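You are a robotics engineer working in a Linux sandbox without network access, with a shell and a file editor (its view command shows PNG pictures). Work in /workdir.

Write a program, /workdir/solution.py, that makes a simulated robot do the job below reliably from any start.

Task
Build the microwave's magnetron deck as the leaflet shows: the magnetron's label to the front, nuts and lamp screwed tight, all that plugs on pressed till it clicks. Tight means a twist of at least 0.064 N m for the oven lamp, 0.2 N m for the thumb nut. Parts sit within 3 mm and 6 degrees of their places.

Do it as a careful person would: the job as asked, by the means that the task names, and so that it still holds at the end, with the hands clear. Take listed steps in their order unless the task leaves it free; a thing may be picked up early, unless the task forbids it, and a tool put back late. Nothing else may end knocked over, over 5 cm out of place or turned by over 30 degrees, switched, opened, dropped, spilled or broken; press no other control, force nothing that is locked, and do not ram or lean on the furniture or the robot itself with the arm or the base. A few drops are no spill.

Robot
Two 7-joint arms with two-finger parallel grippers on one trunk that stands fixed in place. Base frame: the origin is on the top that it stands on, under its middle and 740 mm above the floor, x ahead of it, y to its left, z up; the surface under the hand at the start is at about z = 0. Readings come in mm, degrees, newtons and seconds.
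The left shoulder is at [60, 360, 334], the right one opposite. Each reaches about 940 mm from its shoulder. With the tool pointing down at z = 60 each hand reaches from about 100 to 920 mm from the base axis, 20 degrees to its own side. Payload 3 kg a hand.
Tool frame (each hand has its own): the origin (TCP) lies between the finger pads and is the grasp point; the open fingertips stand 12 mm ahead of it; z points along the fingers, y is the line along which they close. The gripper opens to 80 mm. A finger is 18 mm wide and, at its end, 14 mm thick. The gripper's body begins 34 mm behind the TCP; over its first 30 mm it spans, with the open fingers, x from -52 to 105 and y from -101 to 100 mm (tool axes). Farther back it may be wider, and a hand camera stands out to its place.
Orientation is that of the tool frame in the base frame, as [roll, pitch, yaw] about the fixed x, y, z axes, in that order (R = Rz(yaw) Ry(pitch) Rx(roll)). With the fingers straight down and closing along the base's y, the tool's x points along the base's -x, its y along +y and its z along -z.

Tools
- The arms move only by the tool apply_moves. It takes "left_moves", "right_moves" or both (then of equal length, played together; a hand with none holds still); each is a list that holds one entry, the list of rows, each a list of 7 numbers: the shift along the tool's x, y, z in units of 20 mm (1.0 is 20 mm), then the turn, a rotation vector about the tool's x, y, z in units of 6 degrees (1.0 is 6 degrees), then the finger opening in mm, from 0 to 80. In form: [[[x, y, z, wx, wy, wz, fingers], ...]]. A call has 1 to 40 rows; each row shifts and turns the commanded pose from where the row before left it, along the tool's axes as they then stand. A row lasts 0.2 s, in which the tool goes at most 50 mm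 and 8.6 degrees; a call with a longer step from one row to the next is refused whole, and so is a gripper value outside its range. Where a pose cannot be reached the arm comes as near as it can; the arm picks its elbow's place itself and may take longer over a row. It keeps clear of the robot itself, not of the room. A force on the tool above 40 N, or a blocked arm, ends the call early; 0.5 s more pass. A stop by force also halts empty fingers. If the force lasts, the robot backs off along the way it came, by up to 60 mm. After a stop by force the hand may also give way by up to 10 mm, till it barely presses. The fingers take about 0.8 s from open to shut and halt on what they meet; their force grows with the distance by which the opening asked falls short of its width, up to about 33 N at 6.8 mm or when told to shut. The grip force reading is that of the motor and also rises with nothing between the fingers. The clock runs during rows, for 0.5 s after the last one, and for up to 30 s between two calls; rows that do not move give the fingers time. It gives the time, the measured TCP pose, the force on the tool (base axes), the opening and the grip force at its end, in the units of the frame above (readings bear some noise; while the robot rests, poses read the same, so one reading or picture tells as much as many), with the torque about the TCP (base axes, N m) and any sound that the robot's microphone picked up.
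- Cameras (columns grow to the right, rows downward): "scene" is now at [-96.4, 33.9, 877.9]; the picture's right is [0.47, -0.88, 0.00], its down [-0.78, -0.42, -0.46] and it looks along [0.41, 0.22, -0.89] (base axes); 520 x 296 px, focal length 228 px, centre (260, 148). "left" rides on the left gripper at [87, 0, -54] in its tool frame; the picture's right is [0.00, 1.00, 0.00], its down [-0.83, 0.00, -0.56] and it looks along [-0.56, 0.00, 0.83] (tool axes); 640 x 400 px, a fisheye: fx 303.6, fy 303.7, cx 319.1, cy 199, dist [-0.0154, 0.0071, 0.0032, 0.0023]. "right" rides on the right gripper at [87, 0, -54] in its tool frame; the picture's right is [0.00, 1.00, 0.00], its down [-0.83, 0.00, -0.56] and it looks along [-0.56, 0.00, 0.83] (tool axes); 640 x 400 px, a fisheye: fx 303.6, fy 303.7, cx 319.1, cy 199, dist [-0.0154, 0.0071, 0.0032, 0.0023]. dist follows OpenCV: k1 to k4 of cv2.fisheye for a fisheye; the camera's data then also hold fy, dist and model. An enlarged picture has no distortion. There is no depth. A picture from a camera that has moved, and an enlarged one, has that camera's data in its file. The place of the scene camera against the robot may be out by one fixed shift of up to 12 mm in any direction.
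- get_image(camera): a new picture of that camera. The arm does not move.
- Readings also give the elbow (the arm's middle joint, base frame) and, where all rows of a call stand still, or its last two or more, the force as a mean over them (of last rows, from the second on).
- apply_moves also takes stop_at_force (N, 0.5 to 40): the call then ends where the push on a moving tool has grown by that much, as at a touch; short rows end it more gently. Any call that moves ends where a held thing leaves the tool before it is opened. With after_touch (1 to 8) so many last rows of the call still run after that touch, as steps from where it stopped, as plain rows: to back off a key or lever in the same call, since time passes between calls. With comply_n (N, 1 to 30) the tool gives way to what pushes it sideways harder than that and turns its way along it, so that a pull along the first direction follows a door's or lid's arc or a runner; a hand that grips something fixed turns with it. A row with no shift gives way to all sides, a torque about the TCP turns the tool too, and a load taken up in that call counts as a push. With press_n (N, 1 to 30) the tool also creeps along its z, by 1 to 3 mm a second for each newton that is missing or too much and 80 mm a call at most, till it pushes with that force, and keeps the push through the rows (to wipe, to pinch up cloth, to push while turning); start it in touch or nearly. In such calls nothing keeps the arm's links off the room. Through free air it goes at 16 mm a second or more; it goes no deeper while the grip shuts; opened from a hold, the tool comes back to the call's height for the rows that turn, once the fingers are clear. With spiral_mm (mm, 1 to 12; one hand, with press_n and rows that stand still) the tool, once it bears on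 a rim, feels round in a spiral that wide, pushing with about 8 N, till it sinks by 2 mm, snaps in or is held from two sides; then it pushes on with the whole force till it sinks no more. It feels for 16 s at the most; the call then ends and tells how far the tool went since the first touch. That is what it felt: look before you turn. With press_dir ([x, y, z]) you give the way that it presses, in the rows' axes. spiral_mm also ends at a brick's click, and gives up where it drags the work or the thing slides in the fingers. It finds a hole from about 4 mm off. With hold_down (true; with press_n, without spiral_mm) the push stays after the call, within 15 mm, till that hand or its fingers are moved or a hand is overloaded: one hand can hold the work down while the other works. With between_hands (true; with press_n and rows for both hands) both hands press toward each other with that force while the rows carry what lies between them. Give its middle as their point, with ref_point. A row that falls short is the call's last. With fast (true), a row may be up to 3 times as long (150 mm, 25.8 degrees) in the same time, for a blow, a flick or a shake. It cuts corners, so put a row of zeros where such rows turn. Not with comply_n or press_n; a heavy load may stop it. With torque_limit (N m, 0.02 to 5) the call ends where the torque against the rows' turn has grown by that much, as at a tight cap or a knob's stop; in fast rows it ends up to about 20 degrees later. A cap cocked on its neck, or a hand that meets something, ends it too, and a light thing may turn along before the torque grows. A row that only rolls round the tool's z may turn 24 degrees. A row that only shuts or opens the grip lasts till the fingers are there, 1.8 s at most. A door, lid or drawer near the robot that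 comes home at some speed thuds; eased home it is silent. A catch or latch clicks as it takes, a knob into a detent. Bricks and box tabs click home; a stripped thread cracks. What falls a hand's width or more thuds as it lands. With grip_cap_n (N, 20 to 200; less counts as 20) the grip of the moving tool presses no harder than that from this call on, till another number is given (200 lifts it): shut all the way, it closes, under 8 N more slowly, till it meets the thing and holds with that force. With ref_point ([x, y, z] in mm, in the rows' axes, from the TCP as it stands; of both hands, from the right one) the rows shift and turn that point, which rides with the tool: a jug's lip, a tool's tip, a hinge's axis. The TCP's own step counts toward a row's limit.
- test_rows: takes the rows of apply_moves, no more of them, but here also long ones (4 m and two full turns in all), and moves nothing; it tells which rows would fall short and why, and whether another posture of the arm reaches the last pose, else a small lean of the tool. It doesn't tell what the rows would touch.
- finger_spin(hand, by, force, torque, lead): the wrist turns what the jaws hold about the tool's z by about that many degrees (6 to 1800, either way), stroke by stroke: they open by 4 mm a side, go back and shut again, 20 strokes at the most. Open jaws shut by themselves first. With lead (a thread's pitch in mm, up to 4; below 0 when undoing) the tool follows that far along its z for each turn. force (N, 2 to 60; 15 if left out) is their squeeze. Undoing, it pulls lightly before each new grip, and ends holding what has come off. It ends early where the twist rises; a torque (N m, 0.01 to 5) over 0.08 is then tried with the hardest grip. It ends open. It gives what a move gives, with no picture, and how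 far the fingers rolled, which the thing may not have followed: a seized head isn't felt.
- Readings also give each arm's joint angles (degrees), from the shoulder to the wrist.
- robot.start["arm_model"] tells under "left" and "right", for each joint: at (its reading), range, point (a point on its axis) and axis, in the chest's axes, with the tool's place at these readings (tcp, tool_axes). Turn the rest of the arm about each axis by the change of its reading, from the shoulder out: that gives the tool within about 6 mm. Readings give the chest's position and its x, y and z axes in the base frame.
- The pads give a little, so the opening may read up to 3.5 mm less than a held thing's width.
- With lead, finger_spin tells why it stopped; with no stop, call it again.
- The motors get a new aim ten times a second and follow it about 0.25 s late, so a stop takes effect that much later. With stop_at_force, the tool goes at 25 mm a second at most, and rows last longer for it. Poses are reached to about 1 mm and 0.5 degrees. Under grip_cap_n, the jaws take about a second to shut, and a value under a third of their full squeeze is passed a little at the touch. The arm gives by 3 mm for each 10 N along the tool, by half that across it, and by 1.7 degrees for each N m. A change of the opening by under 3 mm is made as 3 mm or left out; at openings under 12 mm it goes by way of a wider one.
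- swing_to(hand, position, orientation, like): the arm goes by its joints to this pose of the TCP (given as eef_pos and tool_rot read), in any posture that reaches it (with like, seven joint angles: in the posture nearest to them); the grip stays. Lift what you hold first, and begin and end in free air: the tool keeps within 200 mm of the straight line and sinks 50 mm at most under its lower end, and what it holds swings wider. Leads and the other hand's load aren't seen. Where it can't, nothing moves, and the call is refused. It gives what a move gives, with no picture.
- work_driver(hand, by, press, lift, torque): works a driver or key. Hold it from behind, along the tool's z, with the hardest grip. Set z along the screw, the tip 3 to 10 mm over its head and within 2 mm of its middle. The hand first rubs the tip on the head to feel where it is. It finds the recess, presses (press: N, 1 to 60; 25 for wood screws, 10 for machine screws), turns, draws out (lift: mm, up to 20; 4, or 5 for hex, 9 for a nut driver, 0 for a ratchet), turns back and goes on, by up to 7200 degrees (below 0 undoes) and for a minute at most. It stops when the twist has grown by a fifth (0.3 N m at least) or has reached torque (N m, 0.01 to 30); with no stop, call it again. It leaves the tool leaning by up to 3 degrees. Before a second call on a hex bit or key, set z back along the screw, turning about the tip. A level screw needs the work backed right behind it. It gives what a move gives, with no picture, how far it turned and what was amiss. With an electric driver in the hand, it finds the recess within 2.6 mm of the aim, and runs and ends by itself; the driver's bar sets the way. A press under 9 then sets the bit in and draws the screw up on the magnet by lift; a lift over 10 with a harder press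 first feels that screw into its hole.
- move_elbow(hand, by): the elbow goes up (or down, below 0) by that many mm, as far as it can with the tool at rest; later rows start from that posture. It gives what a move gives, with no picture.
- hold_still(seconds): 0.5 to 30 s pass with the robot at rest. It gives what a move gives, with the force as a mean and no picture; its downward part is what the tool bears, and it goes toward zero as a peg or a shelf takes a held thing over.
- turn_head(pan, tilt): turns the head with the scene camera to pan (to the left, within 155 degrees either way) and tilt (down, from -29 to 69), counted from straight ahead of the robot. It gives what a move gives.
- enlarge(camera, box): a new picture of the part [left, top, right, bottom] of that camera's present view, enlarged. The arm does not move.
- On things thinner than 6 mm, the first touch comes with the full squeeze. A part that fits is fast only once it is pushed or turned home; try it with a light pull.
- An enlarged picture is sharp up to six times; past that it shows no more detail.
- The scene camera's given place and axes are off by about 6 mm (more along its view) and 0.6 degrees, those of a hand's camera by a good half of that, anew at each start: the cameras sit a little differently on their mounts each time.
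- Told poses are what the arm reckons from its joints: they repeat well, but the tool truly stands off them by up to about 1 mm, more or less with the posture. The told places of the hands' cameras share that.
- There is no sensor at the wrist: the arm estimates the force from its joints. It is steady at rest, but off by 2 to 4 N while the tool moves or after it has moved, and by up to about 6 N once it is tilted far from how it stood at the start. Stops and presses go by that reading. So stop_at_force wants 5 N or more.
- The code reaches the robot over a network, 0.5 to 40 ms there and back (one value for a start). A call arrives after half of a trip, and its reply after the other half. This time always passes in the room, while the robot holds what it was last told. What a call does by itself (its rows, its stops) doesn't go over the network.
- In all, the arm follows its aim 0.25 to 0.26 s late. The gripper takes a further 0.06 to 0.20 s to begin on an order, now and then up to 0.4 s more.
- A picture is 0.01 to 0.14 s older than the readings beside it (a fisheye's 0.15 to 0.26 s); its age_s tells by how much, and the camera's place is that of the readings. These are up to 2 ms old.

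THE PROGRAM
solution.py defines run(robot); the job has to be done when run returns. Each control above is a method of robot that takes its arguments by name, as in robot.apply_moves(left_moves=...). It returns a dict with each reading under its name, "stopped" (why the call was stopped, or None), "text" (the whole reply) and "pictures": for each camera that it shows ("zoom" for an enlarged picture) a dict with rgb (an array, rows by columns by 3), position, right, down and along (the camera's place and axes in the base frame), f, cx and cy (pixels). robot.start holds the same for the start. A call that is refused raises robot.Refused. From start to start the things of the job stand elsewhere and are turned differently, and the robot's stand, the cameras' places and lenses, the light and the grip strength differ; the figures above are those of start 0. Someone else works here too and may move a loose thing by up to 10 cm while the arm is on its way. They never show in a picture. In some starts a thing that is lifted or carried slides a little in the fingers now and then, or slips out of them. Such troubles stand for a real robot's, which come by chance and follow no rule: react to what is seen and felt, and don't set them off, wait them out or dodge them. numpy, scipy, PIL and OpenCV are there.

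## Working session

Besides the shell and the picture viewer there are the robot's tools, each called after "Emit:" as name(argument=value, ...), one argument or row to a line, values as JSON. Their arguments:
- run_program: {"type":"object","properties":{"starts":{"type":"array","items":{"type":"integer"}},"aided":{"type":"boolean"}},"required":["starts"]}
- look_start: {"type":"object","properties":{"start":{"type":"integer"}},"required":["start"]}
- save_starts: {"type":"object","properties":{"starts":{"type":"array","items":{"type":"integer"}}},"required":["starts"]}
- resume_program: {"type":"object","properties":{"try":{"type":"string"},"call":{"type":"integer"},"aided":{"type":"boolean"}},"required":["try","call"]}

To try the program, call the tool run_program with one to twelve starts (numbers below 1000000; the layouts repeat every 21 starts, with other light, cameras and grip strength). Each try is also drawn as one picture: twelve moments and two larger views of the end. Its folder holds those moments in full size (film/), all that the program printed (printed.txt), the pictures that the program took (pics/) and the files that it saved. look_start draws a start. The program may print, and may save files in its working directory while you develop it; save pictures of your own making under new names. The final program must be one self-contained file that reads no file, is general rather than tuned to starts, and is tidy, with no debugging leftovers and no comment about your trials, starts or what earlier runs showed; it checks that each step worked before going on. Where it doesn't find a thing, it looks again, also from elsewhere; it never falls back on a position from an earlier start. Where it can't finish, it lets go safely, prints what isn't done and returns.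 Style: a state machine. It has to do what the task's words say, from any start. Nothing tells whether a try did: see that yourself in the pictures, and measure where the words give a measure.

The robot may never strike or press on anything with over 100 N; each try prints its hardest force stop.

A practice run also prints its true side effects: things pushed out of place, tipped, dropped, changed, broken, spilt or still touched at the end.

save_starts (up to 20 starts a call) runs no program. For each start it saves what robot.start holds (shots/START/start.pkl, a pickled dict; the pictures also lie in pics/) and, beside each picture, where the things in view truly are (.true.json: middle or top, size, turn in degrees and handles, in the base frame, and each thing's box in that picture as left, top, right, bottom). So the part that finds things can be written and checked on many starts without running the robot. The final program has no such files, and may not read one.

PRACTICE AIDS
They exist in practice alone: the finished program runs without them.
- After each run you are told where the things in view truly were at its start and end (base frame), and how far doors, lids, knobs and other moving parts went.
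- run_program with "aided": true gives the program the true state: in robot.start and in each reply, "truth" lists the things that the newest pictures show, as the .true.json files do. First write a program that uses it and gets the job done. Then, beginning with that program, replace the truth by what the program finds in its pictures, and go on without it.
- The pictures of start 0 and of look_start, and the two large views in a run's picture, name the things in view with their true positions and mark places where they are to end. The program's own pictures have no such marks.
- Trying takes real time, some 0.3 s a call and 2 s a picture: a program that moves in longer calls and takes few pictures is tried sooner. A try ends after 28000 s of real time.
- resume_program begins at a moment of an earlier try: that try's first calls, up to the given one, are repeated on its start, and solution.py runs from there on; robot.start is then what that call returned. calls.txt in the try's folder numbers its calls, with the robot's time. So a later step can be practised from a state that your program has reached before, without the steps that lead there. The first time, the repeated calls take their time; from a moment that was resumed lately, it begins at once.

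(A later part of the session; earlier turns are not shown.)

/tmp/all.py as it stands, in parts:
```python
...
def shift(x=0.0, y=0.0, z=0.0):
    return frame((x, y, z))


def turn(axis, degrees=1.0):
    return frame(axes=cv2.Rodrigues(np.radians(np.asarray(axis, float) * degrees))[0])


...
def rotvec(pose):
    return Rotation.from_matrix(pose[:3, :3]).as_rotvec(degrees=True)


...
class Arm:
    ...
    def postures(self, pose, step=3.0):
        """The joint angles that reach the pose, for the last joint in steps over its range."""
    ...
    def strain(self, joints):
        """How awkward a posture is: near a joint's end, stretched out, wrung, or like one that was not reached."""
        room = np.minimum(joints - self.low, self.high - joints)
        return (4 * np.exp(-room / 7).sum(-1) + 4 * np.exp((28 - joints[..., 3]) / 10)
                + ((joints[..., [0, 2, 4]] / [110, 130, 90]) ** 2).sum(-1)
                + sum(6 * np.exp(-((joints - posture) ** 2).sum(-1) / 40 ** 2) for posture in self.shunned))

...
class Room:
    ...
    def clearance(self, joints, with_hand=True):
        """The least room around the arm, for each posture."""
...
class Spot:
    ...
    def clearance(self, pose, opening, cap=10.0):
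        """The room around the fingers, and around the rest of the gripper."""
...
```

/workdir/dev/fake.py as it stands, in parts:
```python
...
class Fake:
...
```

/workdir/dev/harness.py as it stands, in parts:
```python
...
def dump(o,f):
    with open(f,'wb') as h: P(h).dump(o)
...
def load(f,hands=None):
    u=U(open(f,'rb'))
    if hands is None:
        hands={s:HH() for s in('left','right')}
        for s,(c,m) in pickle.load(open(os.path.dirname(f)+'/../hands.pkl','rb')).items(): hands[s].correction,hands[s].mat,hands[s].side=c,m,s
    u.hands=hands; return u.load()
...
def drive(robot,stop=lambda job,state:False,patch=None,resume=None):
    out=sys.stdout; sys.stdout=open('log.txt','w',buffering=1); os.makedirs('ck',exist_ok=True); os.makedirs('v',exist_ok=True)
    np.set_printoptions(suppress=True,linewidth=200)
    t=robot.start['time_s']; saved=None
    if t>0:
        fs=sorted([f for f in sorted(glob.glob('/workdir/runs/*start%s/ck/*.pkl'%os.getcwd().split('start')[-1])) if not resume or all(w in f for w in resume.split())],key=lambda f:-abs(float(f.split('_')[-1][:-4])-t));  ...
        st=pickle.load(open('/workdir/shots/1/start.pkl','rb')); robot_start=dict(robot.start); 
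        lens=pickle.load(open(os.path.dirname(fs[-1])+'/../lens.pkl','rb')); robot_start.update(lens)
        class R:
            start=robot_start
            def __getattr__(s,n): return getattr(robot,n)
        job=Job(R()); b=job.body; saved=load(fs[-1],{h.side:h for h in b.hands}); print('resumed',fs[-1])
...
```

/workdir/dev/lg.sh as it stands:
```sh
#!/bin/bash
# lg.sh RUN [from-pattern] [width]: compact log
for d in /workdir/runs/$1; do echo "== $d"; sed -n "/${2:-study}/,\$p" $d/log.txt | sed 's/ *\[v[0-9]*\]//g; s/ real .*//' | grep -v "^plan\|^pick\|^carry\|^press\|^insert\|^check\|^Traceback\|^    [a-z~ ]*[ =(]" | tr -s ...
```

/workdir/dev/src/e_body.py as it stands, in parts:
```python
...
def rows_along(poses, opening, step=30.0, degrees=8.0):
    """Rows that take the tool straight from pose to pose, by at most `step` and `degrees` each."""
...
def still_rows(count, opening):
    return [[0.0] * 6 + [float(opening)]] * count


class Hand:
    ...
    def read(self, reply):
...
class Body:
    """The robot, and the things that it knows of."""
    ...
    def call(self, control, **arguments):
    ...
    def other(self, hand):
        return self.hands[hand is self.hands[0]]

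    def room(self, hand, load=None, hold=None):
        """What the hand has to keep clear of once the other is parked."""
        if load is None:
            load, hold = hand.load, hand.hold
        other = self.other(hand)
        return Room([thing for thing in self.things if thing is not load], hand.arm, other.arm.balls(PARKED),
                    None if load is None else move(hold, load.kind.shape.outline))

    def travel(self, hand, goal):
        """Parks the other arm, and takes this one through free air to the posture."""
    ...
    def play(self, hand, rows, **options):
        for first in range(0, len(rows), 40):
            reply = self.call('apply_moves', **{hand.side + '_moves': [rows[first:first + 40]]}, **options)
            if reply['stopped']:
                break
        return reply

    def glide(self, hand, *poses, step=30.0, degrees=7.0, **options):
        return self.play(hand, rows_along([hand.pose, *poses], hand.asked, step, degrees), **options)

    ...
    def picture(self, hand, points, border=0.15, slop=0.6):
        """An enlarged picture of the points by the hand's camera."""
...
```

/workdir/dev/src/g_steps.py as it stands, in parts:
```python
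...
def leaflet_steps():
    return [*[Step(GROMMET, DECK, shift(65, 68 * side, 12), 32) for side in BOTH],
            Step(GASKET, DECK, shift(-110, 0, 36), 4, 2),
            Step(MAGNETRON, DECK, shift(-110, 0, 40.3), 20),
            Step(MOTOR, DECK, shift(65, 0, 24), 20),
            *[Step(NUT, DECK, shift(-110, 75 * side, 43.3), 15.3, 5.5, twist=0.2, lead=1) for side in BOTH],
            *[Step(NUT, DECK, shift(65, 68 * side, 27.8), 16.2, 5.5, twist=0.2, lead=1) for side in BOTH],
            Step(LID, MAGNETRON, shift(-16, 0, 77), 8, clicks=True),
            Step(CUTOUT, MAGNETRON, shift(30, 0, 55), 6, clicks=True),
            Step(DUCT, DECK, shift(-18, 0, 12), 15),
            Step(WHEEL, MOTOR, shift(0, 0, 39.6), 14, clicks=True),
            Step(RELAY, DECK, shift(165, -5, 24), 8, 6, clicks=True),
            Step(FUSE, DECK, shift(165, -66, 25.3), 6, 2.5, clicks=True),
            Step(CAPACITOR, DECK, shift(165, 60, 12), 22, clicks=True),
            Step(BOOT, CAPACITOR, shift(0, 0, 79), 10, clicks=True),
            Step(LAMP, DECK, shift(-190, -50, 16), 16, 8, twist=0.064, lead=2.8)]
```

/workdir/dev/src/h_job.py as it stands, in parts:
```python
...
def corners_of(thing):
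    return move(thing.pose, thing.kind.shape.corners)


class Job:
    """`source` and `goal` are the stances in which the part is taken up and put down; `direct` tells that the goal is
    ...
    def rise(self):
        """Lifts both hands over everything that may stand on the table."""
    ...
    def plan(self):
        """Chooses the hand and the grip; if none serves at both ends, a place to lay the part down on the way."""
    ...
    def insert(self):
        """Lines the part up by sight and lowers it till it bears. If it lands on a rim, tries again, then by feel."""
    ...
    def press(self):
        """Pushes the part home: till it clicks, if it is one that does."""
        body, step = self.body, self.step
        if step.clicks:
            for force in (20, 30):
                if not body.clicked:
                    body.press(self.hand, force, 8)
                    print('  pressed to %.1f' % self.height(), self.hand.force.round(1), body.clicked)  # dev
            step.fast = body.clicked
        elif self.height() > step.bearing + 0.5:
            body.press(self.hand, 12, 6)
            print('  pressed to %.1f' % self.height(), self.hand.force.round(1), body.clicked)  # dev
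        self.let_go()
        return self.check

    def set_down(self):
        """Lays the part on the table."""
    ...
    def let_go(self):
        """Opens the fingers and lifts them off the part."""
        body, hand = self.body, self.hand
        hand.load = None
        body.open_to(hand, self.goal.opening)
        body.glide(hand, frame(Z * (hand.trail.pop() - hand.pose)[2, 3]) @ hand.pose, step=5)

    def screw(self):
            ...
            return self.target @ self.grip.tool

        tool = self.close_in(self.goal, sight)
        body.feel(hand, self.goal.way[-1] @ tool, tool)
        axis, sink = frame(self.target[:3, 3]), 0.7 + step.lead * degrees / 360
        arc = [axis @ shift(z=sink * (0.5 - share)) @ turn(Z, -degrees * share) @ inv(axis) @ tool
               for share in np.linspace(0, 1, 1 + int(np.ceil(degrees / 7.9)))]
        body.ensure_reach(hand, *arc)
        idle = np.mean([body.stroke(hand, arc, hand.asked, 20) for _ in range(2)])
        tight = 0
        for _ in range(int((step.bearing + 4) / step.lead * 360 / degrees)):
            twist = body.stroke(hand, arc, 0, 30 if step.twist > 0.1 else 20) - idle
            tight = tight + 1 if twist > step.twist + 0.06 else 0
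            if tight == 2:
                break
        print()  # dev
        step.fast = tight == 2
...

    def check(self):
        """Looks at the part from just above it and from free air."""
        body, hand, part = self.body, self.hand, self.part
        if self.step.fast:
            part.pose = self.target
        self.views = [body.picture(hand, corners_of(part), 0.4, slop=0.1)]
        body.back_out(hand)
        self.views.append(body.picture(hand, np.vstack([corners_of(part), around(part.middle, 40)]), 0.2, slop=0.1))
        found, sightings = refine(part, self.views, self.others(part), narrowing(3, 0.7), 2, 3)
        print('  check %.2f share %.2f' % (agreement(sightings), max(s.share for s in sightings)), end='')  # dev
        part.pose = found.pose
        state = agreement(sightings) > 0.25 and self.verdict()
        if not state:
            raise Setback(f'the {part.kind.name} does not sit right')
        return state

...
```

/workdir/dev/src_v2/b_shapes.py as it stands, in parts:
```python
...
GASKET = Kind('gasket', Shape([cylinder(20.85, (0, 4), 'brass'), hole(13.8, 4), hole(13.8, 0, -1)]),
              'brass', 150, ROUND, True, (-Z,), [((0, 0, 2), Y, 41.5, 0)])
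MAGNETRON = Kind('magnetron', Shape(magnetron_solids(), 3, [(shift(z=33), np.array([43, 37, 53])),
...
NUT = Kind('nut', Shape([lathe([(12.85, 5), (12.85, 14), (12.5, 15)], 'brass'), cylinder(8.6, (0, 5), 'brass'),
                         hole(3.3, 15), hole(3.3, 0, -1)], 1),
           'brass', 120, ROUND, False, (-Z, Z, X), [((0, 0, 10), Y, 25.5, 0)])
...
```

```bash
cd /workdir/dev; python3 - <<'E'
p='src/h_job.py'; s=open(p).read()
def rep(a,b):
    global s
    assert s.count(a)==1,a
    s=s.replace(a,b)
a=s.index("        idle = np.mean("); b=s.index("        self.let_go()\n        return self.check\n\n    def check")
s=s[:a]+"        step.fast = self.tighten(arc, degrees)\n"+s[b:]
rep("    def check(self):","""    def tighten(self, arc, degrees):
        body, hand, step = self.body, self.hand, self.step
        for _ in range(int((step.bearing + 2) / step.lead * 360 / degrees)):
            body.stroke(hand, arc, 0, 30 if step.twist > 0.1 else 20)
        print()  # dev
        return True

    def check(self):""")
open(p,'w').write(s)
p='src/g_steps.py'; s=open(p).read()
rep("shift(165, 60, 12), 22, clicks=True)","shift(165, 60, 12), 22)")
rep("16, 8, twist","16, 9.4, twist")
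open(p,'w').write(s)
p='src/b_shapes.py'; s=open(p).read()
rep("[((0, 0, 2), Y, 41.5, 0)]","[((0, 0, 2.7), Y, 41.5, 0)]")
open(p,'w').write(s)
E
cat > exp1.py <<'E'
import harness,re,pickle,os,sys
from lib import *
def tighten(job,arc,degrees):
    b,h,step=job.body,job.hand,job.step
    def tru():
        b.picture(h,corners_of(job.part),0.3); ts=[t for t in b.truth if step.kind.name in t['name']]
        if not ts: return None
        t=min(ts,key=lambda t:np.linalg.norm(t['centre']-job.part.middle)); return t['centre'],t['yaw']
    def stroke(limit,cap,sep):
        first=rows_along([h.pose,arc[0]],h.asked)+still_rows(1,0)
        if sep: b.play(h,first+still_rows(1,0),grip_cap_n=cap); first=[]
        t0=h.torque[2]; r=b.play(h,first+rows_along(arc,0),grip_cap_n=cap,torque_limit=limit)
        print('lim',limit,'cap',cap,'sep',sep,'t0 %.2f t %.2f'%(t0,h.torque[2]),'ang %.0f'%gap(h.pose,arc[0])[1],'F',h.force.round(0),'grip %.0f'%r[h.side+'_gripper_force'],(r['stopped'] or '')[:140],r.get('heard') or '',end=' ')
        b.play(h,still_rows(1,h.asked)); b.glide(h,arc[0],degrees=8)
    n=int((step.bearing-0.3)/step.lead*360/degrees); nut=step.kind is NUT
    for k in range(n):
        stroke([0.2,0.3,0.15,0.4,0.25][k%5] if nut else [0.1,0.2,0.15][k%3],20,k%2); print(tru() if k%6==0 else '')
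    for k in range(14):
        stroke([0.3,0.25,0.2][k%3] if nut else [0.2,0.15][k%2],20,k%2); print(tru())
    for cap in (20,200) if nut else (20,):
        for lim in (0.2,0.3,0.4,0.5,0.7,1.0):
            stroke(lim,cap,1); print(tru())
    if abs(job.grip.lean)<1:
        b.glide(h,arc[len(arc)//2])
        for tq in (0.25,0.4) if nut else (0.08,):
            r=b.call('finger_spin',hand=h.side,by=15,torque=tq,lead=step.lead); print([l for l in r['text'].split('\n') if not l.startswith(('left_','right_','time_s','chest','head','truth'))],h.opening,tru())
    return True
def probe(robot,side,seed):
    j=Job(robot); b=j.body; j.rise(); out=[]; rnd=np.random.default_rng(seed); h=b.hands[side=='right']
    def row(a,c):
        c=inv(a)@c; return [*(c[:3,3]/20).tolist(),*(rotvec(c)/6).tolist(),40.0]
    at=lambda az,r,z:shift(60+r*np.cos(np.radians(az)),360+r*np.sin(np.radians(az)),z)
    n=0
    while n<70:
        az,yaw=rnd.uniform(-65,35),rnd.uniform(0,360); ps=h.arm.postures(at(az,280,240)@turn(Z,yaw)@DOWN)
        ps=ps[b.room(h).clearance(ps)>20] if len(ps) else ps
        if not len(ps): continue
        try: b.travel(h,ps[np.argmin(h.arm.strain(ps))])
        except Setback: continue
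        n+=1
        for k in range(12):
            a,z=az+rnd.uniform(-12,12),rnd.choice([40,55,70,100,130,170]); R=turn(Z,yaw+rnd.uniform(-20,20))@DOWN@turn(Y,rnd.choice([0,0,0,-12,12,-24,24,-40,40]))
            poses=[h.pose,at(a,300,240)@R]+[at(a,r,z)@R for r in range(300,109,-5)]
            r=robot.test_rows(**{h.side+'_moves':[[row(p,q) for p,q in zip(poses,poses[1:])]]})
            out.append((h.side,poses,r['text'].split('\ntruth')[0],h.joints.copy(),b.other(h).joints.copy()))
    pickle.dump(out,open('probe.pkl','wb'))
E
cat > ../solution.py <<'E'
import sys,os; sys.path.insert(0,'/workdir/dev')
import harness,exp1
from lib import *
ORD={1:[0,1,4,7],13:[2,3,9,10,5],5:[15,16,17],4:[2,3,9,10,15,16],3:[2,3,5]}
def run(robot):
    k=int(os.getcwd().split('start')[-1])
    if k in (8,19): return exp1.probe(robot,'right',k)
    if k in (1,5): Job.tighten=exp1.tighten
    harness.drive(robot, patch=lambda j: setattr(j,'steps',[j.steps[i] for i in ORD[k]]), stop=lambda j,s: k==3 and s=='screw' and j.setbacks>2)
E
sed -i "s/^    t=robot.start\['time_s'\]; saved=None/    t=robot.start['time_s']; saved=None; cv2.setNumThreads(1)/" harness.py
python3 -c "import exp1"; timeout 300 python3 - <<'E'
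import sys; sys.path.insert(0,'/workdir/dev')
from harness import *
from fake import Fake
b=Body(Fake(13)); j=Job(Fake(13)); b=j.body
s=load(sorted(glob.glob('/workdir/runs/020_start13/ck/*_plan_*'))[0],{h.side:h for h in b.hands}); vars(j).update(s['job']); b.things=s['things']
for h in b.hands: h.joints=PARKED
t=time.time(); print(j.plan().__name__,time.time()-t)
E
```

```text
  plan 6.0 right lean 0 width 41.5 direct True open 56 56 way 2 2
pick 6.957918643951416
```

Emit:
run_program(
  starts=[1,13,5,4,3,8,19],
  aided=true,
)

```text
start 1: the program ran to its end; ended at 856 s after 534 calls; force stops 0; side effects: none; picture: runs/021_start1/film.png
truly, at the start (base frame, mm): magnetron deck middle [310.0, 58.0, 30.0], turned -94.0 degrees; mesh gasket middle [478.0, 170.0, 19.0], turned -90.0 degrees; magnetron middle [237.0, 381.0, 54.0], turned 84.0 degrees; fan motor middle [321.0, -233.0, 27.0], turned -89.0 degrees; air duct middle [376.0, 514.0, 50.0], turned -159.0 degrees; capacitor middle [572.0, -273.0, 45.0], turned -161.0 degrees; thumb nut middle [259.0, -324.0, 16.0], turned -94.0 degrees; thumb nut middle [236.0, -378.0, 16.0], turned -124.0 degrees; thumb nut middle [318.0, -328.0, 16.0], turned -94.0 degrees; thumb nut middle [314.0, -384.0, 16.0], turned -94.0 degrees; thermal cutout middle [556.0, 458.0, 10.0], turned -16.0 degrees; filter box lid middle [478.0, 245.0, 20.0], turned -90.0 degrees; cartridge fuse middle [479.0, -135.0, 21.0], turned -90.0 degrees; power relay middle [491.0, -185.0, 22.0], turned 37.0 degrees; terminal boot middle [472.0, 24.0, 10.0], turned 83.0 degrees; oven lamp middle [461.0, 345.0, 20.0], turned -62.0 degrees
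truly, at the end (base frame, mm): magnetron deck middle [310.0, 58.0, 30.0], turned -94.0 degrees; mesh gasket middle [478.0, 170.0, 19.0], turned -90.0 degrees; magnetron middle [237.0, 381.0, 54.0], turned 84.0 degrees; fan motor middle [306.0, -7.0, 50.0], turned -94.0 degrees; air duct middle [376.0, 514.0, 50.0], turned -159.0 degrees; capacitor middle [572.0, -273.0, 45.0], turned -161.0 degrees; thumb nut middle [237.0, -2.0, 34.0], turned -39.0 degrees; thumb nut middle [236.0, -378.0, 16.0], turned -124.0 degrees; thermal cutout middle [556.0, 458.0, 10.0], turned -16.0 degrees; filter box lid middle [478.0, 245.0, 20.0], turned -90.0 degrees; cartridge fuse middle [479.0, -135.0, 21.0], turned -90.0 degrees; power relay middle [491.0, -185.0, 22.0], turned 37.0 degrees; terminal boot middle [472.0, 24.0, 10.0], turned 83.0 degrees; oven lamp middle [461.0, 345.0, 20.0], turned -62.0 degrees

start 13: the program ran to its end; ended at 862 s after 467 calls; force stops 0; side effects: none; picture: runs/021_start13/film.png
truly, at the start (base frame, mm): magnetron deck middle [315.0, 56.0, 30.0], turned -91.0 degrees; mesh gasket middle [478.0, 170.0, 19.0], turned -90.0 degrees; magnetron middle [318.0, 344.0, 65.0], turned -85.0 degrees; fan motor middle [606.0, -269.0, 27.0], turned -167.0 degrees; air duct middle [437.0, 543.0, 50.0], turned -108.0 degrees; rubber grommet middle [415.0, -388.0, 6.0], turned -75.0 degrees; rubber grommet middle [517.0, -385.0, 6.0], turned 84.0 degrees; thumb nut middle [245.0, -292.0, 16.0], turned -106.0 degrees; thumb nut middle [230.0, -346.0, 16.0], turned -106.0 degrees; thumb nut middle [303.0, -308.0, 16.0], turned -106.0 degrees; thumb nut middle [287.0, -362.0, 16.0], turned -106.0 degrees; thermal cutout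 middle [571.0, 401.0, 10.0], turned -60.0 degrees; filter box lid middle [255.0, 481.0, 12.0], turned -103.0 degrees; blower wheel middle [61.0, 125.0, 14.0], turned 54.0 degrees; cartridge fuse middle [479.0, -135.0, 21.0], turned -90.0 degrees; power relay middle [401.0, -253.0, 14.0], turned 33.0 degrees
truly, at the end (base frame, mm): magnetron deck middle [315.0, 56.0, 30.0], turned -91.0 degrees; mesh gasket middle [317.0, 165.0, 38.0], turned -90.0 degrees; magnetron middle [318.0, 165.0, 73.0], turned -92.0 degrees; fan motor middle [606.0, -269.0, 27.0], turned -167.0 degrees; air duct middle [437.0, 543.0, 50.0], turned -108.0 degrees; thumb nut middle [243.0, 167.0, 50.0], turned 8.0 degrees; thumb nut middle [230.0, -346.0, 16.0], turned -106.0 degrees; thumb nut middle [303.0, -308.0, 16.0], turned -106.0 degrees; thumb nut middle [287.0, -362.0, 16.0], turned -106.0 degrees; thermal cutout middle [317.0, 135.0, 108.0], turned -81.0 degrees; filter box lid middle [318.0, 181.0, 129.0], turned -92.0 degrees; blower wheel middle [61.0, 125.0, 14.0], turned 54.0 degrees; cartridge fuse middle [479.0, -135.0, 21.0], turned -90.0 degrees; power relay middle [401.0, -253.0, 14.0], turned 33.0 degrees; terminal boot middle [296.0, -206.0, 10.0], turned -124.0 degrees; oven lamp middle [478.0, 370.0, 35.0], turned -90.0 degrees

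start 5: the program ran to its end; ended at 813 s after 498 calls; force stops 0; side effects: none; picture: runs/021_start5/film.png
truly, at the start (base frame, mm): magnetron deck middle [313.0, 50.0, 30.0], turned -90.0 degrees; mesh gasket middle [478.0, 170.0, 19.0], turned -90.0 degrees; magnetron middle [231.0, 391.0, 65.0], turned -118.0 degrees; fan motor middle [72.0, -180.0, 27.0], turned -49.0 degrees; air duct middle [309.0, 577.0, 50.0], turned -31.0 degrees; capacitor middle [448.0, -417.0, 45.0], turned 23.0 degrees; thumb nut middle [244.0, -322.0, 16.0], turned -85.0 degrees; thumb nut middle [249.0, -378.0, 16.0], turned -85.0 degrees; thumb nut middle [308.0, -326.0, 16.0], turned 113.0 degrees; thumb nut middle [309.0, -372.0, 16.0], turned -85.0 degrees; thermal cutout middle [432.0, 289.0, 14.0], turned -178.0 degrees; filter box lid middle [579.0, 406.0, 12.0], turned -39.0 degrees; blower wheel middle [129.0, 125.0, 14.0], turned -13.0 degrees; cartridge fuse middle [471.0, -139.0, 21.0], turned -92.0 degrees; power relay middle [467.0, -25.0, 18.0], turned 109.0 degrees; terminal boot middle [401.0, -239.0, 10.0], turned 111.0 degrees
truly, at the end (base frame, mm): magnetron deck middle [313.0, 50.0, 30.0], turned -90.0 degrees; mesh gasket middle [478.0, 170.0, 19.0], turned -90.0 degrees; magnetron middle [231.0, 391.0, 65.0], turned -118.0 degrees; fan motor middle [72.0, -180.0, 27.0], turned -49.0 degrees; air duct middle [309.0, 577.0, 50.0], turned -31.0 degrees; capacitor middle [374.0, -114.0, 57.0], turned -90.0 degrees; thumb nut middle [244.0, -322.0, 16.0], turned -85.0 degrees; thumb nut middle [249.0, -378.0, 16.0], turned -85.0 degrees; thumb nut middle [308.0, -326.0, 16.0], turned 113.0 degrees; thumb nut middle [309.0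, -372.0, 16.0], turned -85.0 degrees; thermal cutout middle [431.0, 289.0, 14.0], turned -179.0 degrees; filter box lid middle [579.0, 406.0, 12.0], turned -39.0 degrees; blower wheel middle [129.0, 125.0, 14.0], turned -13.0 degrees; cartridge fuse middle [471.0, -139.0, 21.0], turned -92.0 degrees; power relay middle [467.0, -25.0, 18.0], turned 109.0 degrees; terminal boot middle [374.0, -114.0, 102.0], turned 90.0 degrees

start 4: the program ran to its end; ended at 633 s after 397 calls; force stops 0; side effects: none; picture: runs/021_start4/film.png
truly, at the start (base frame, mm): magnetron deck middle [292.0, 135.0, 30.0], turned -91.0 degrees; mesh gasket middle [478.0, 270.0, 19.0], turned -90.0 degrees; magnetron middle [330.0, 452.0, 65.0], turned -105.0 degrees; fan motor middle [316.0, -138.0, 27.0], turned -89.0 degrees; air duct middle [532.0, 591.0, 50.0], turned -57.0 degrees; capacitor middle [398.0, -349.0, 45.0], turned -47.0 degrees; thumb nut middle [315.0, -210.0, 16.0], turned -92.0 degrees; thumb nut middle [313.0, -266.0, 16.0], turned -92.0 degrees; thumb nut middle [364.0, -205.0, 16.0], turned 11.0 degrees; thumb nut middle [373.0, -268.0, 16.0], turned -92.0 degrees; thermal cutout middle [465.0, 80.0, 10.0], turned -113.0 degrees; filter box lid middle [238.0, 583.0, 12.0], turned 180.0 degrees; blower wheel middle [42.0, 531.0, 14.0], turned 22.0 degrees; cartridge fuse middle [464.0, -48.0, 21.0], turned -92.0 degrees; power relay middle [652.0, -196.0, 14.0], turned -3.0 degrees; terminal boot middle [124.0, -92.0, 10.0], turned 96.0 degrees
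truly, at the end (base frame, mm): magnetron deck middle [292.0, 135.0, 30.0], turned -91.0 degrees; mesh gasket middle [293.0, 245.0, 38.0], turned -60.0 degrees; magnetron middle [294.0, 245.0, 73.0], turned -91.0 degrees; fan motor middle [316.0, -138.0, 27.0], turned -89.0 degrees; air duct middle [532.0, 591.0, 50.0], turned -57.0 degrees; capacitor middle [350.0, -30.0, 57.0], turned -90.0 degrees; thumb nut middle [315.0, -210.0, 16.0], turned -92.0 degrees; thumb nut middle [313.0, -266.0, 16.0], turned -92.0 degrees; thumb nut middle [364.0, -205.0, 16.0], turned 11.0 degrees; thumb nut middle [373.0, -268.0, 16.0], turned -92.0 degrees; thermal cutout middle [294.0, 215.0, 108.0], turned -77.0 degrees; filter box lid middle [295.0, 261.0, 129.0], turned 89.0 degrees; blower wheel middle [42.0, 531.0, 14.0], turned 22.0 degrees; cartridge fuse middle [464.0, -48.0, 21.0], turned -92.0 degrees; power relay middle [652.0, -196.0, 14.0], turned -3.0 degrees; terminal boot middle [350.0, -30.0, 102.0], turned 90.0 degrees

start 3: the program ran to its end; ended at 468 s after 257 calls; force stops 0; side effects: none; picture: runs/021_start3/film.png
truly, at the start (base frame, mm): magnetron deck middle [306.0, 275.0, 30.0], turned -91.0 degrees; mesh gasket middle [480.0, 365.0, 19.0], turned -89.0 degrees; magnetron middle [321.0, 594.0, 65.0], turned -100.0 degrees; fan motor middle [119.0, 80.0, 27.0], turned 6.0 degrees; air duct middle [327.0, 767.0, 50.0], turned 160.0 degrees; capacitor middle [495.0, -55.0, 53.0], turned -121.0 degrees; rubber grommet middle [573.0, -139.0, 6.0], turned 40.0 degrees; thumb nut middle [296.0, -109.0, 16.0], turned -91.0 degrees; thumb nut middle [295.0, -165.0, 16.0], turned -91.0 degrees; thumb nut middle [356.0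, -110.0, 16.0], turned -91.0 degrees; thumb nut middle [355.0, -166.0, 16.0], turned -91.0 degrees; thermal cutout middle [447.0, 200.0, 10.0], turned 82.0 degrees; filter box lid middle [467.0, 616.0, 17.0], turned 2.0 degrees; cartridge fuse middle [479.0, 65.0, 21.0], turned -90.0 degrees; power relay middle [429.0, -131.0, 14.0], turned -54.0 degrees; terminal boot middle [640.0, -58.0, 10.0], turned 43.0 degrees
truly, at the end (base frame, mm): magnetron deck middle [306.0, 275.0, 30.0], turned -91.0 degrees; mesh gasket middle [308.0, 384.0, 38.0], turned 0.0 degrees; magnetron middle [308.0, 384.0, 73.0], turned -92.0 degrees; fan motor middle [119.0, 80.0, 27.0], turned 6.0 degrees; air duct middle [327.0, 767.0, 50.0], turned 160.0 degrees; capacitor middle [495.0, -55.0, 53.0], turned -121.0 degrees; rubber grommet middle [573.0, -139.0, 6.0], turned 40.0 degrees; thumb nut middle [233.0, 386.0, 57.0], turned 132.0 degrees; thumb nut middle [295.0, -165.0, 16.0], turned -91.0 degrees; thumb nut middle [356.0, -110.0, 16.0], turned -91.0 degrees; thumb nut middle [355.0, -166.0, 16.0], turned -91.0 degrees; thermal cutout middle [447.0, 200.0, 10.0], turned 82.0 degrees; filter box lid middle [467.0, 616.0, 17.0], turned 2.0 degrees; cartridge fuse middle [479.0, 65.0, 21.0], turned -90.0 degrees; power relay middle [429.0, -131.0, 14.0], turned -54.0 degrees; terminal boot middle [640.0, -58.0, 10.0], turned 43.0 degrees

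start 8: the program ran to its end; ended at 316 s after 956 calls; force stops 0; side effects: none; picture: runs/021_start8/film.png
truly, at the start (base frame, mm): magnetron deck middle [309.0, -40.0, 30.0], turned -90.0 degrees; mesh gasket middle [472.0, 26.0, 19.0], turned -88.0 degrees; magnetron middle [285.0, 288.0, 65.0], turned -89.0 degrees; fan motor middle [330.0, -343.0, 27.0], turned -94.0 degrees; air duct middle [454.0, 369.0, 50.0], turned -6.0 degrees; capacitor middle [544.0, -317.0, 45.0], turned 121.0 degrees; rubber grommet middle [426.0, -458.0, 6.0], turned 101.0 degrees; thumb nut middle [273.0, -418.0, 16.0], turned 10.0 degrees; thumb nut middle [293.0, -471.0, 16.0], turned -89.0 degrees; thumb nut middle [352.0, -415.0, 16.0], turned -89.0 degrees; thumb nut middle [340.0, -469.0, 16.0], turned -93.0 degrees; thermal cutout middle [139.0, 196.0, 10.0], turned 171.0 degrees; filter box lid middle [469.0, 101.0, 20.0], turned -88.0 degrees; blower wheel middle [99.0, -10.0, 14.0], turned -137.0 degrees; cartridge fuse middle [479.0, -235.0, 21.0], turned -90.0 degrees; power relay middle [536.0, -401.0, 14.0], turned -12.0 degrees
truly, at the end (base frame, mm): magnetron deck middle [309.0, -40.0, 30.0], turned -90.0 degrees; mesh gasket middle [472.0, 26.0, 19.0], turned -88.0 degrees; magnetron middle [285.0, 288.0, 65.0], turned -89.0 degrees; fan motor middle [330.0, -343.0, 27.0], turned -94.0 degrees; air duct middle [454.0, 369.0, 50.0], turned -6.0 degrees; capacitor middle [544.0, -317.0, 45.0], turned 121.0 degrees; rubber grommet middle [426.0, -458.0, 6.0], turned 101.0 degrees; thumb nut middle [273.0, -418.0, 16.0], turned 10.0 degrees; thumb nut middle [293.0, -471.0, 16.0], turned -89.0 degrees; thumb nut middle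 [352.0, -415.0, 16.0], turned -89.0 degrees; thumb nut middle [340.0, -469.0, 16.0], turned -93.0 degrees; thermal cutout middle [139.0, 196.0, 10.0], turned 171.0 degrees; filter box lid middle [469.0, 101.0, 20.0], turned -88.0 degrees; blower wheel middle [99.0, -10.0, 14.0], turned -137.0 degrees; cartridge fuse middle [479.0, -235.0, 21.0], turned -90.0 degrees; power relay middle [536.0, -401.0, 14.0], turned -12.0 degrees

start 19: the program ran to its end; ended at 324 s after 963 calls; force stops 0; side effects: none; picture: runs/021_start19/film.png
truly, at the start (base frame, mm): magnetron deck middle [313.0, -50.0, 30.0], turned -90.0 degrees; mesh gasket middle [478.0, 70.0, 19.0], turned -90.0 degrees; magnetron middle [271.0, 288.0, 64.0], turned 149.0 degrees; fan motor middle [318.0, -334.0, 27.0], turned -85.0 degrees; air duct middle [510.0, 385.0, 50.0], turned -21.0 degrees; capacitor middle [568.0, -518.0, 45.0], turned -177.0 degrees; thumb nut middle [318.0, -409.0, 16.0], turned -90.0 degrees; thumb nut middle [318.0, -465.0, 16.0], turned -90.0 degrees; thumb nut middle [378.0, -408.0, 16.0], turned -90.0 degrees; thumb nut middle [378.0, -464.0, 16.0], turned -90.0 degrees; thermal cutout middle [404.0, 242.0, 10.0], turned 52.0 degrees; filter box lid middle [578.0, 255.0, 12.0], turned -92.0 degrees; blower wheel middle [155.0, 5.0, 14.0], turned 18.0 degrees; cartridge fuse middle [479.0, -235.0, 21.0], turned -90.0 degrees; power relay middle [444.0, -141.0, 22.0], turned 44.0 degrees; terminal boot middle [368.0, -604.0, 10.0], turned 138.0 degrees
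truly, at the end (base frame, mm): magnetron deck middle [313.0, -50.0, 30.0], turned -90.0 degrees; mesh gasket middle [478.0, 70.0, 19.0], turned -90.0 degrees; magnetron middle [271.0, 288.0, 64.0], turned 149.0 degrees; fan motor middle [318.0, -334.0, 27.0], turned -85.0 degrees; air duct middle [510.0, 385.0, 50.0], turned -21.0 degrees; capacitor middle [568.0, -518.0, 45.0], turned -177.0 degrees; rubber grommet middle [133.0, -185.0, 6.0], turned 176.0 degrees; rubber grommet middle [189.0, -393.0, 6.0], turned -19.0 degrees; thumb nut middle [318.0, -409.0, 16.0], turned -90.0 degrees; thumb nut middle [318.0, -465.0, 16.0], turned -90.0 degrees; thermal cutout middle [404.0, 242.0, 10.0], turned 52.0 degrees; filter box lid middle [578.0, 255.0, 12.0], turned -92.0 degrees; blower wheel middle [155.0, 5.0, 14.0], turned 18.0 degrees; cartridge fuse middle [479.0, -235.0, 21.0], turned -90.0 degrees; power relay middle [444.0, -141.0, 22.0], turned 44.0 degrees; terminal boot middle [368.0, -604.0, 10.0], turned 138.0 degrees
```

```bash
cd /workdir/dev; ./lg.sh '021_start1' '^screw' 230 | sed "s/(the readings are from after the stop).*None//; s/stopped in row/row/; s/(right hand): the torque against the turn//" | cut -c1-200
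```

```text
== /workdir/runs/021_start1
screw 3 nut t=405.60
 stroke 9.1 right lean 0 span 75.0 open 34.5 way 3
 base 0.78 0.80 [-0.3 0.4 0.2] [ 0. 0.02 -0.04]
 base 0.78 0.80 [-0.3 0.4 0.2] [ 0. 0.02 -0.04]
lim 0.2 cap 20 sep 0 t0 0.11 t -0.04 ang 75 F [-1. -1. -2.] grip 21([237.0, -2.0, 40.0], -78.0)
lim 0.3 cap 20 sep 1 t0 -0.03 t 0.09 ang 75 F [-0. -2. 1.] grip 21 
lim 0.15 cap 20 sep 0 t0 0.00 t 0.10 ang 17 F [ 0. 0. -2.] grip 21 row 5 (right hand): the torque grew by the amount asked; the commanded pose is now the measured one 
lim 0.4 cap 20 sep 1 t0 0.08 t 0.07 ang 75 F [ 6. -3. 2.] grip 21 
lim 0.25 cap 20 sep 0 t0 0.06 t -0.05 ang 0 F [-1. -1. -2.] grip 21 row 2 (right hand): the torque grew by the amount asked; the commanded pose is now the measured one 
lim 0.2 cap 20 sep 1 t0 -0.04 t 0.11 ang 75 F [-1. -1. -0.] grip 21 
lim 0.3 cap 20 sep 0 t0 -0.06 t -0.13 ang 75 F [ 4. -3. 0.] grip 21([237.0, -2.0, 39.0], -31.0)
lim 0.15 cap 20 sep 1 t0 0.01 t 0.04 ang 16 F [ 0. -0. -2.] grip 17 row 3 (right hand): the torque grew by the amount asked; the commanded pose is now the measured one 
lim 0.4 cap 20 sep 0 t0 0.08 t 0.15 ang 75 F [ 4. -3. -0.] grip 21 
lim 0.25 cap 20 sep 1 t0 -0.07 t -0.01 ang 75 F [ 1. -1. -1.] grip 21 
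lim 0.2 cap 20 sep 0 t0 -0.01 t -0.11 ang 75 F [ 6. -3. -2.] grip 17 
lim 0.3 cap 20 sep 1 t0 0.01 t 0.05 ang 75 F [ 0. 0. -3.] grip 21 
lim 0.15 cap 20 sep 0 t0 0.05 t 0.00 ang 0 F [-1. -1. -3.] grip 13 row 2 (right hand): the torque grew by the amount asked; the commanded pose is now the measured one([237.0, -2.0, 38.0], 15.0)
lim 0.4 cap 20 sep 1 t0 -0.05 t 0.02 ang 75 F [ 0. -1. 1.] grip 17 
lim 0.25 cap 20 sep 0 t0 -0.03 t -0.04 ang 75 F [-2. -0. 1.] grip 21 
lim 0.2 cap 20 sep 1 t0 -0.05 t 0.07 ang 75 F [ 1. -3. -3.] grip 17 
lim 0.3 cap 20 sep 0 t0 0.00 t -0.08 ang 76 F [-1. -0. 1.] grip 21 
lim 0.15 cap 20 sep 1 t0 0.04 t 0.08 ang 64 F [-0. 0. -4.] grip 17 row 10 (right hand): the torque grew by the amount asked; the commanded pose is now the measured one 
lim 0.4 cap 20 sep 0 t0 0.22 t -0.08 ang 75 F [-0. 0. 1.] grip 20([237.0, -2.0, 37.0], -61.0)
lim 0.25 cap 20 sep 1 t0 0.00 t 0.00 ang 75 F [ 2. -2. -3.] grip 18 
lim 0.2 cap 20 sep 0 t0 0.14 t 0.09 ang 75 F [ 2. -2. 1.] grip 17 
lim 0.3 cap 20 sep 1 t0 0.04 t 0.10 ang 75 F [ 2. -2. 0.] grip 21 
lim 0.15 cap 20 sep 0 t0 0.03 t -0.11 ang 75 F [-2. -4. 3.] grip 17 
lim 0.4 cap 20 sep 1 t0 0.05 t 0.11 ang 75 F [ 0. -2. -1.] grip 20 
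lim 0.3 cap 20 sep 0 t0 0.05 t 0.27 ang 71 F [ 0. -0. -1.] grip 17 row 12 (right hand): the torque grew by the amount asked; the commanded pose is now the measured one([237.0, -2.0, 36.0], -147.0)
lim 0.25 cap 20 sep 1 t0 0.06 t 0.11 ang 75 F [-1. -4. 1.] grip 21([237.0, -2.0, 36.0], 138.0)
lim 0.2 cap 20 sep 0 t0 0.03 t 0.00 ang 20 F [-1. -2. -1.] grip 21 row 6 (right hand): the torque grew by the amount asked; the commanded pose is now the measured one([237.0, -2.0, 36.0], 118.0)
lim 0.3 cap 20 sep 1 t0 0.03 t 0.10 ang 75 F [-1. -0. 2.] grip 21([237.0, -2.0, 36.0], 43.0)
lim 0.25 cap 20 sep 0 t0 0.02 t 0.13 ang 75 F [ 1. -3. 0.] grip 21([237.0, -2.0, 35.0], -32.0)
lim 0.2 cap 20 sep 1 t0 -0.04 t 0.09 ang 69 F [-1. -0. -2.] grip 17 row 10 (right hand): the torque grew by the amount asked; the commanded pose is now the measured one([237.0, -2.0, 35.0], -101.0)
lim 0.3 cap 20 sep 0 t0 0.06 t -0.02 ang 75 F [-1. 0. 1.] grip 21([237.0, -2.0, 35.0], -176.0)
lim 0.25 cap 20 sep 1 t0 0.00 t 0.00 ang 75 F [ 2. -1. 1.] grip 21([237.0, -2.0, 35.0], 109.0)
lim 0.2 cap 20 sep 0 t0 0.09 t -0.02 ang 15 F [-1. 0. -2.] grip 21 row 5 (right hand): the torque grew by the amount asked; the commanded pose is now the measured one([237.0, -2.0, 35.0], 92.0)
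lim 0.3 cap 20 sep 1 t0 -0.05 t 0.12 ang 75 F [ 2. -3. 2.] grip 21([237.0, -2.0, 35.0], 17.0)
lim 0.25 cap 20 sep 0 t0 0.10 t 0.01 ang 75 F [ 0. 1. -3.] grip 19([237.0, -2.0, 34.0], -26.0)
lim 0.2 cap 20 sep 1 t0 0.17 t 0.16 ang 74 F [-0. 2. -2.] grip 19([237.0, -2.0, 34.0], -27.0)
lim 0.3 cap 20 sep 0 t0 0.02 t 0.14 ang 74 F [-1. 0. -1.] grip 19([237.0, -2.0, 34.0], -27.0)
lim 0.25 cap 20 sep 1 t0 -0.08 t 0.25 ang 44 F [ 0. -1. -3.] grip 18 row 8 (right hand): the torque grew by the amount asked; the commanded pose is now the measured one([237.0, -2.0, 34.0], -27.0)
lim 0.2 cap 20 sep 1 t0 0.10 t 0.03 ang 74 F [ 0. 2. -2.] grip 19 row 10 (right hand): the torque grew by the amount asked; the commanded pose is now the measured one([237.0, -2.0, 34.0], -28.0)
lim 0.3 cap 20 sep 1 t0 -0.02 t 0.27 ang 14 F [-1. -1. -1.] grip 19 row 4 (right hand): the torque grew by the amount asked; the commanded pose is now the measured one([237.0, -2.0, 34.0], -28.0)
lim 0.4 cap 20 sep 1 t0 -0.03 t 0.21 ang 74 F [-1. -1. 0.] grip 18([237.0, -2.0, 34.0], -29.0)
lim 0.5 cap 20 sep 1 t0 -0.05 t 0.20 ang 75 F [ 0. 2. -2.] grip 19([237.0, -2.0, 34.0], -29.0)
lim 0.7 cap 20 sep 1 t0 0.09 t 0.26 ang 75 F [ 2. 0. -3.] grip 20([237.0, -2.0, 34.0], -29.0)
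lim 1.0 cap 20 sep 1 t0 -0.08 t -0.03 ang 74 F [-1. 1. -1.] grip 19([237.0, -2.0, 34.0], -29.0)
lim 0.2 cap 200 sep 1 t0 -0.23 t -0.15 ang 1 F [ 2. 0. -1.] grip 43 row 2 (right hand): the torque grew by the amount asked; the commanded pose is now the measured one([237.0, -2.0, 34.0], -26.0)
lim 0.3 cap 200 sep 1 t0 -0.07 t -0.26 ang 12 F [ 1. 0. -3.] grip 43 row 3 (right hand): the torque grew by the amount asked; the commanded pose is now the measured one([237.0, -2.0, 34.0], -27.0)
lim 0.4 cap 200 sep 1 t0 0.15 t -0.02 ang 24 F [-0. 0. -2.] grip 43 row 5 (right hand): the torque grew by the amount asked; the commanded pose is now the measured one([237.0, -2.0, 34.0], -37.0)
lim 0.5 cap 200 sep 1 t0 -0.15 t 0.06 ang 25 F [-0. -1. -1.] grip 43 row 5 (right hand): the torque grew by the amount asked; the commanded pose is now the measured one([237.0, -2.0, 34.0], -38.0)
lim 0.7 cap 200 sep 1 t0 0.09 t -0.03 ang 75 F [-1. -0. -2.] grip 43([237.0, -2.0, 34.0], -38.0)
lim 1.0 cap 200 sep 1 t0 0.06 t 0.20 ang 75 F [-0. 0. -1.] grip 43([237.0, -2.0, 34.0], -39.0)
['fingers rolled: 15.0', 'strokes: 1'] 41.0 ([237.0, -2.0, 34.0], -39.0)
['fingers rolled: 15.0', 'strokes: 1'] 40.6 ([237.0, -2.0, 34.0], -39.0)
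 check 0.47 share 0.93 base 0.65 0.68 [-0.1 0.4 0.3] [0.01 0.01 0.03]
 verdict [-0. -0.5 -0.1] [-0.8 0.2 0. ] True
 TRUE [237. -2. 34.] yaw -39.0 tilt 0 mine [ 0.3 -0.2 1.3] 
finish -1 t=850.20
report -1 t=855.90
The magnetron deck is built.
end t=855.90
```

```bash
cd /workdir/dev; ./lg.sh '021_start5' 'study 1' 230 | sed "s/(right hand): the torque grew by the amount asked; the commanded pose is now the measured one/TRIG/" | grep -v "^ part" | cut -c1-150
```

```text
== /workdir/runs/021_start5
study 1 boot t=187.90
 study 0.53 [2.6 4.9] [ 400. -239. 11.] [ 0. -1. -0.]
 TRUE [ 401. -239. 10.] yaw 111.0 tilt 90 mine [-1.1 -0.1 0.5] yaw 110
 plan 9.7 left lean -45 width 36 direct True open 50 50 way 2 2
 at [ 395.2 -243.1 36.4] [ 1.2 -0.6 0.1]
SETBACK the boot is not where it was
recover 1 boot t=226.30
study 1 boot t=229.10
 TRUE [ 325. -221. 10.] yaw 109.0 tilt 90 mine [ 77.4 -18.9 0.7] yaw -70
 at [ 354.3 -212.3 146. ] [-1.1 -0.8 -0.7]
SETBACK the boot is not where it was
recover 1 boot t=242.50
search 1 boot t=242.50
study 1 boot t=258.50
 study 0.48 [1.2 0.6] [ 324. -221. 11.] [-0. -1. -0.01]
 TRUE [ 325. -221. 10.] yaw 109.0 tilt 90 mine [-1. 0.2 1.4] yaw 109
 plan 12.5 left lean 68 width 36 direct True open 50 50 way 2 2
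 gripped 35.5 of 36.0 [0.6 0.3]
 in hand 0.49 (0.42, next 0.49) [0.5 0.1 0. ] [ 0.1 2.7 -0.2] base 0.36 0.62 [ 1.3 -1.2 0.5] [-0.06 0.51 0.1 ]
 in hand 0.66 (0.66, next 0.57) [-0.3 0.1 -0.2] [-0.1 -0. -0.1] base 0.31 0.57 [ 1. -0.8 2.4] [-0.09 0.36 0.01]
 off [ 0.3 -0.7 13.7] [-0.1 0.2 -0. ] down to 7.9 [ 0.8 -0.9 0.6]
 in hand 0.65 (0.65, next 0.47) [-0.7 0.1 0.9] [ 0. -1.6 -0. ] base 0.31 0.55 [ 1.1 -1.1 1.4] [0.01 0.45 0.13]
 off [-0.2 -0.6 13.4] [ 0.1 0.1 -0.2] down to 7.5 [ 0.2 -0.9 1.4]
 spiral to 8.0 [-0.9 2.3 8. ] [ 0.7 -2.7 6.4]
 in hand 0.70 (0.70, next 0.57) [-0.2 0.2 0.2] [-0. -0.7 -0.1] base 0.28 0.51 [ 1.1 -1.1 1.5] [0.07 0.45 0.15]
 off [ 0.1 0.6 12.6] [ 0.2 -0.1 0.2] down to 7.5 [-0.2 -1.2 -0.1]
 spiral to 7.2 [ 1.4 -1.9 7.2] [-2.4 -1.4 9.7]
 in hand 0.72 (0.72, next 0.53) [-0.2 0.4 -0.1] [-0.2 0.2 -0.2] base 0.35 0.50 [ 1.2 -1.2 1. ] [0.01 0.44 0.18]
 off [-0.2 -0.4 13. ] [-0.1 0.1 0.4] down to 7.4 [ 0.1 -0.5 1.3]
 spiral to 8.0 [-2.1 0.4 7.8] [ 2. -1.8 7.4]
 TRUE [ 374. -114. 116.] yaw -89.0 tilt 2 mine [-0.1 -1.8 -1.2] yaw -90
 at [ 363. -115.1 122. ] [-0.3 0.1 -0.1]
SETBACK the boot does not go in
recover 1 boot t=380.80
replan 1 boot t=382.10
set_down 1 boot t=382.10
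 in hand 0.79 (0.79, next 0.65) [-1.2 0.1 -0.9] [0.2 7. 0.1]study 1 boot t=399.10
 study 0.57 [1.5 1.9] [469. 540. 10.] [ 0. -1. -0.03]
 TRUE [469. 540. 10.] yaw -91.0 tilt 90 mine [ 0.1 -0.1 0.4] yaw -90
 plan 13.3 left lean 58 width 36 direct True open 50 50 way 2 2
 gripped 35.5 of 36.0 [0.1 0.3]
 in hand 0.87 (0.87, next 0.72) [ 0.7 -0.3 -0.3] [0.4 0.2 0.2] base 0.83 0.83 [-0.2 0.2 -0.1] [-0.07 -1.41 0.1 ]
 in hand 0.77 (0.77, next 0.61) [-0. 0. -0.3] [-0. 0.1 -0.1] base 0.81 0.82 [-0.1 0.2 0.1] [-0.05 -1.38 0.01]
 off [ 0.1 -0.3 12.9] [-0. 0.1 -0.3] down to 2.9 [0.5 0.6 4.6]
 pressed to 1.5 [-1.6 3.6 20. ] True
 check 0.78 share 1.00 base 0.56 0.71 [0.4 0.5 1.4] [-0.51 0.31 -0.26]
 verdict [-0.1 0. -0.3] [ 0.5 -0.3 0.1] True
 TRUE [ 374. -114. 102.] yaw 90.0 tilt 0 mine [-0.8 -1.5 -0.9] yaw -90
study 2 lamp t=462.50
 study 0.57 [0.7 0.8] [478. 370. 36.] [0. 0. 1.]
 plan 5.0 right lean -13 width 25 direct True open 39 39 way 2 2
 gripped 23.8 of 25.0 [1.4 0.3]
 in hand 0.25 (0.25, next 0.22) [-0.2 0.3 -0. ] [-0.5 -1. 0.2] base 0.71 0.71 [-1.3 0.9 1.1] [0.13 0.02 0.06]
 in hand 0.27 (0.27, next 0.22) [0.1 0.2 0.1] [ 0.4 0.1 -0.1] base 0.67 0.67 [-1.3 1.1 1. ] [ 0.08 -0.03 0.02]
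 off [ 0. -0.1 18.5] [-0.1 -0.3 0.1] down to 8.8 [ 0.3 -1.8 2.4]
 check 0.57 share 0.85 base 0.67 0.67 [-1.6 1. 1. ] [ 0.07 -0.05 0.11]
 verdict [ 0.6 -0.4 9. ] [-0.3 -1. -0. ] False
screw 2 lamp t=530.20
 stroke 7.2 right lean 0 span 105.0 open 34 way 2
 base 0.69 0.69 [-1.5 1.2 0.6] [ 0.07 -0. 0.11]
 base 0.69 0.70 [-1.6 1.3 0.6] [ 0.03 -0.02 0.13]
lim 0.1 cap 20 sep 0 t0 0.17 t 0.07 ang 105 F [4. 0. 2.] grip 18None
lim 0.2 cap 20 sep 1 t0 0.11 t 0.05 ang 105 F [4. 0. 3.] grip 18 
lim 0.15 cap 20 sep 0 t0 0.07 t 0.09 ang 1 F [1. 0. 2.] grip 18 stopped in row 2 TRIG 
lim 0.1 cap 20 sep 1 t0 0.07 t 0.11 ang 78 F [-1. 1. 2.] grip 19 stopped in row 12 TRIG 
lim 0.2 cap 20 sep 0 t0 0.09 t 0.03 ang 105 F [ 3. -0. 3.] grip 18 
lim 0.15 cap 20 sep 1 t0 0.05 t 0.08 ang 105 F [ 2. -3. 3.] grip 18 
lim 0.1 cap 20 sep 0 t0 0.02 t 0.15 ang 105 F [ 4. -1. 3.] grip 18None
lim 0.2 cap 20 sep 1 t0 0.03 t 0.17 ang 97 F [0. 2. 1.] grip 18 stopped in row 14 TRIG 
lim 0.15 cap 20 sep 0 t0 0.15 t 0.15 ang 105 F [1. 1. 2.] grip 18 
lim 0.1 cap 20 sep 1 t0 0.12 t 0.01 ang 105 F [ 1. -3. 4.] grip 18 
lim 0.2 cap 20 sep 0 t0 0.13 t 0.01 ang 105 F [4. 1. 1.] grip 19 
lim 0.2 cap 20 sep 0 t0 0.14 t 0.27 ang 105 F [ 1. -2. 4.] grip 18None
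lim 0.15 cap 20 sep 1 t0 0.16 t 0.21 ang 1 F [1. 2. 2.] grip 18 stopped in row 2 TRIGNone
lim 0.2 cap 20 sep 0 t0 0.23 t 0.04 ang 60 F [1. 0. 0.] grip 18 stopped in row 11 TRIGNone
lim 0.15 cap 20 sep 1 t0 0.16 t 0.11 ang 6 F [-0. 2. 0.] grip 18 stopped in row 3 TRIGNone
lim 0.2 cap 20 sep 0 t0 0.04 t 0.33 ang 104 F [ 0. -1. 4.] grip 19None
lim 0.15 cap 20 sep 1 t0 0.25 t 0.08 ang 0 F [-0. -0. 3.] grip 18 stopped in row 2 TRIGNone
lim 0.2 cap 20 sep 0 t0 0.08 t 0.33 ang 105 F [ 1. -2. 4.] grip 18None
lim 0.15 cap 20 sep 1 t0 0.12 t 0.19 ang 1 F [1. 2. 2.] grip 18 stopped in row 2 TRIGNone
lim 0.2 cap 20 sep 0 t0 0.10 t 0.07 ang 0 F [-1. 2. 1.] grip 18 stopped in row 2 TRIGNone
lim 0.15 cap 20 sep 1 t0 0.13 t 0.08 ang 8 F [-1. 0. 3.] grip 18 stopped in row 3 TRIGNone
lim 0.2 cap 20 sep 0 t0 0.09 t 0.38 ang 104 F [ 0. -3. 3.] grip 18None
lim 0.15 cap 20 sep 1 t0 0.05 t 0.05 ang 1 F [ 0. -2. 1.] grip 18 stopped in row 2 TRIGNone
lim 0.2 cap 20 sep 0 t0 0.12 t 0.03 ang 8 F [-1. 1. -1.] grip 18 stopped in row 5 TRIGNone
lim 0.15 cap 20 sep 1 t0 0.16 t 0.12 ang 10 F [ 0. -0. -1.] grip 18 stopped in row 3 TRIGNone
lim 0.2 cap 20 sep 1 t0 0.16 t 0.11 ang 10 F [-1. -1. 0.] grip 18 stopped in row 3 TRIGNone
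lim 0.3 cap 20 sep 1 t0 0.03 t -0.03 ang 20 F [ 0. -1. 1.] grip 19 stopped in row 4 TRIGNone
lim 0.4 cap 20 sep 1 t0 0.09 t 0.15 ang 36 F [ 0. -2. 2.] grip 18 stopped in row 7 TRIGNone
lim 0.5 cap 20 sep 1 t0 0.00 t 0.18 ang 16 F [-1. 1. 1.] grip 18 stopped in row 4 TRIGNone
lim 0.7 cap 20 sep 1 t0 0.13 t 0.34 ang 105 F [ 0. -4. 6.] grip 19None
lim 1.0 cap 20 sep 1 t0 0.09 t 0.35 ang 105 F [-1. -1. 4.] grip 18None
['fingers rolled: 1.0', 'strokes: 2', 'stopped: the twist at the wrist rose to the torque asked for'] 37.6 None
 check 0.54 share 0.79 base 0.57 0.57 [-1.1 1.8 0.4] [-0.01 0.1 0.05]
 verdict [ 0.2 -0.3 0.9] [ 0.3 -0.1 -0. ] True
finish -1 t=807.70
report -1 t=813.10
The magnetron deck is built.
end t=813.10
```

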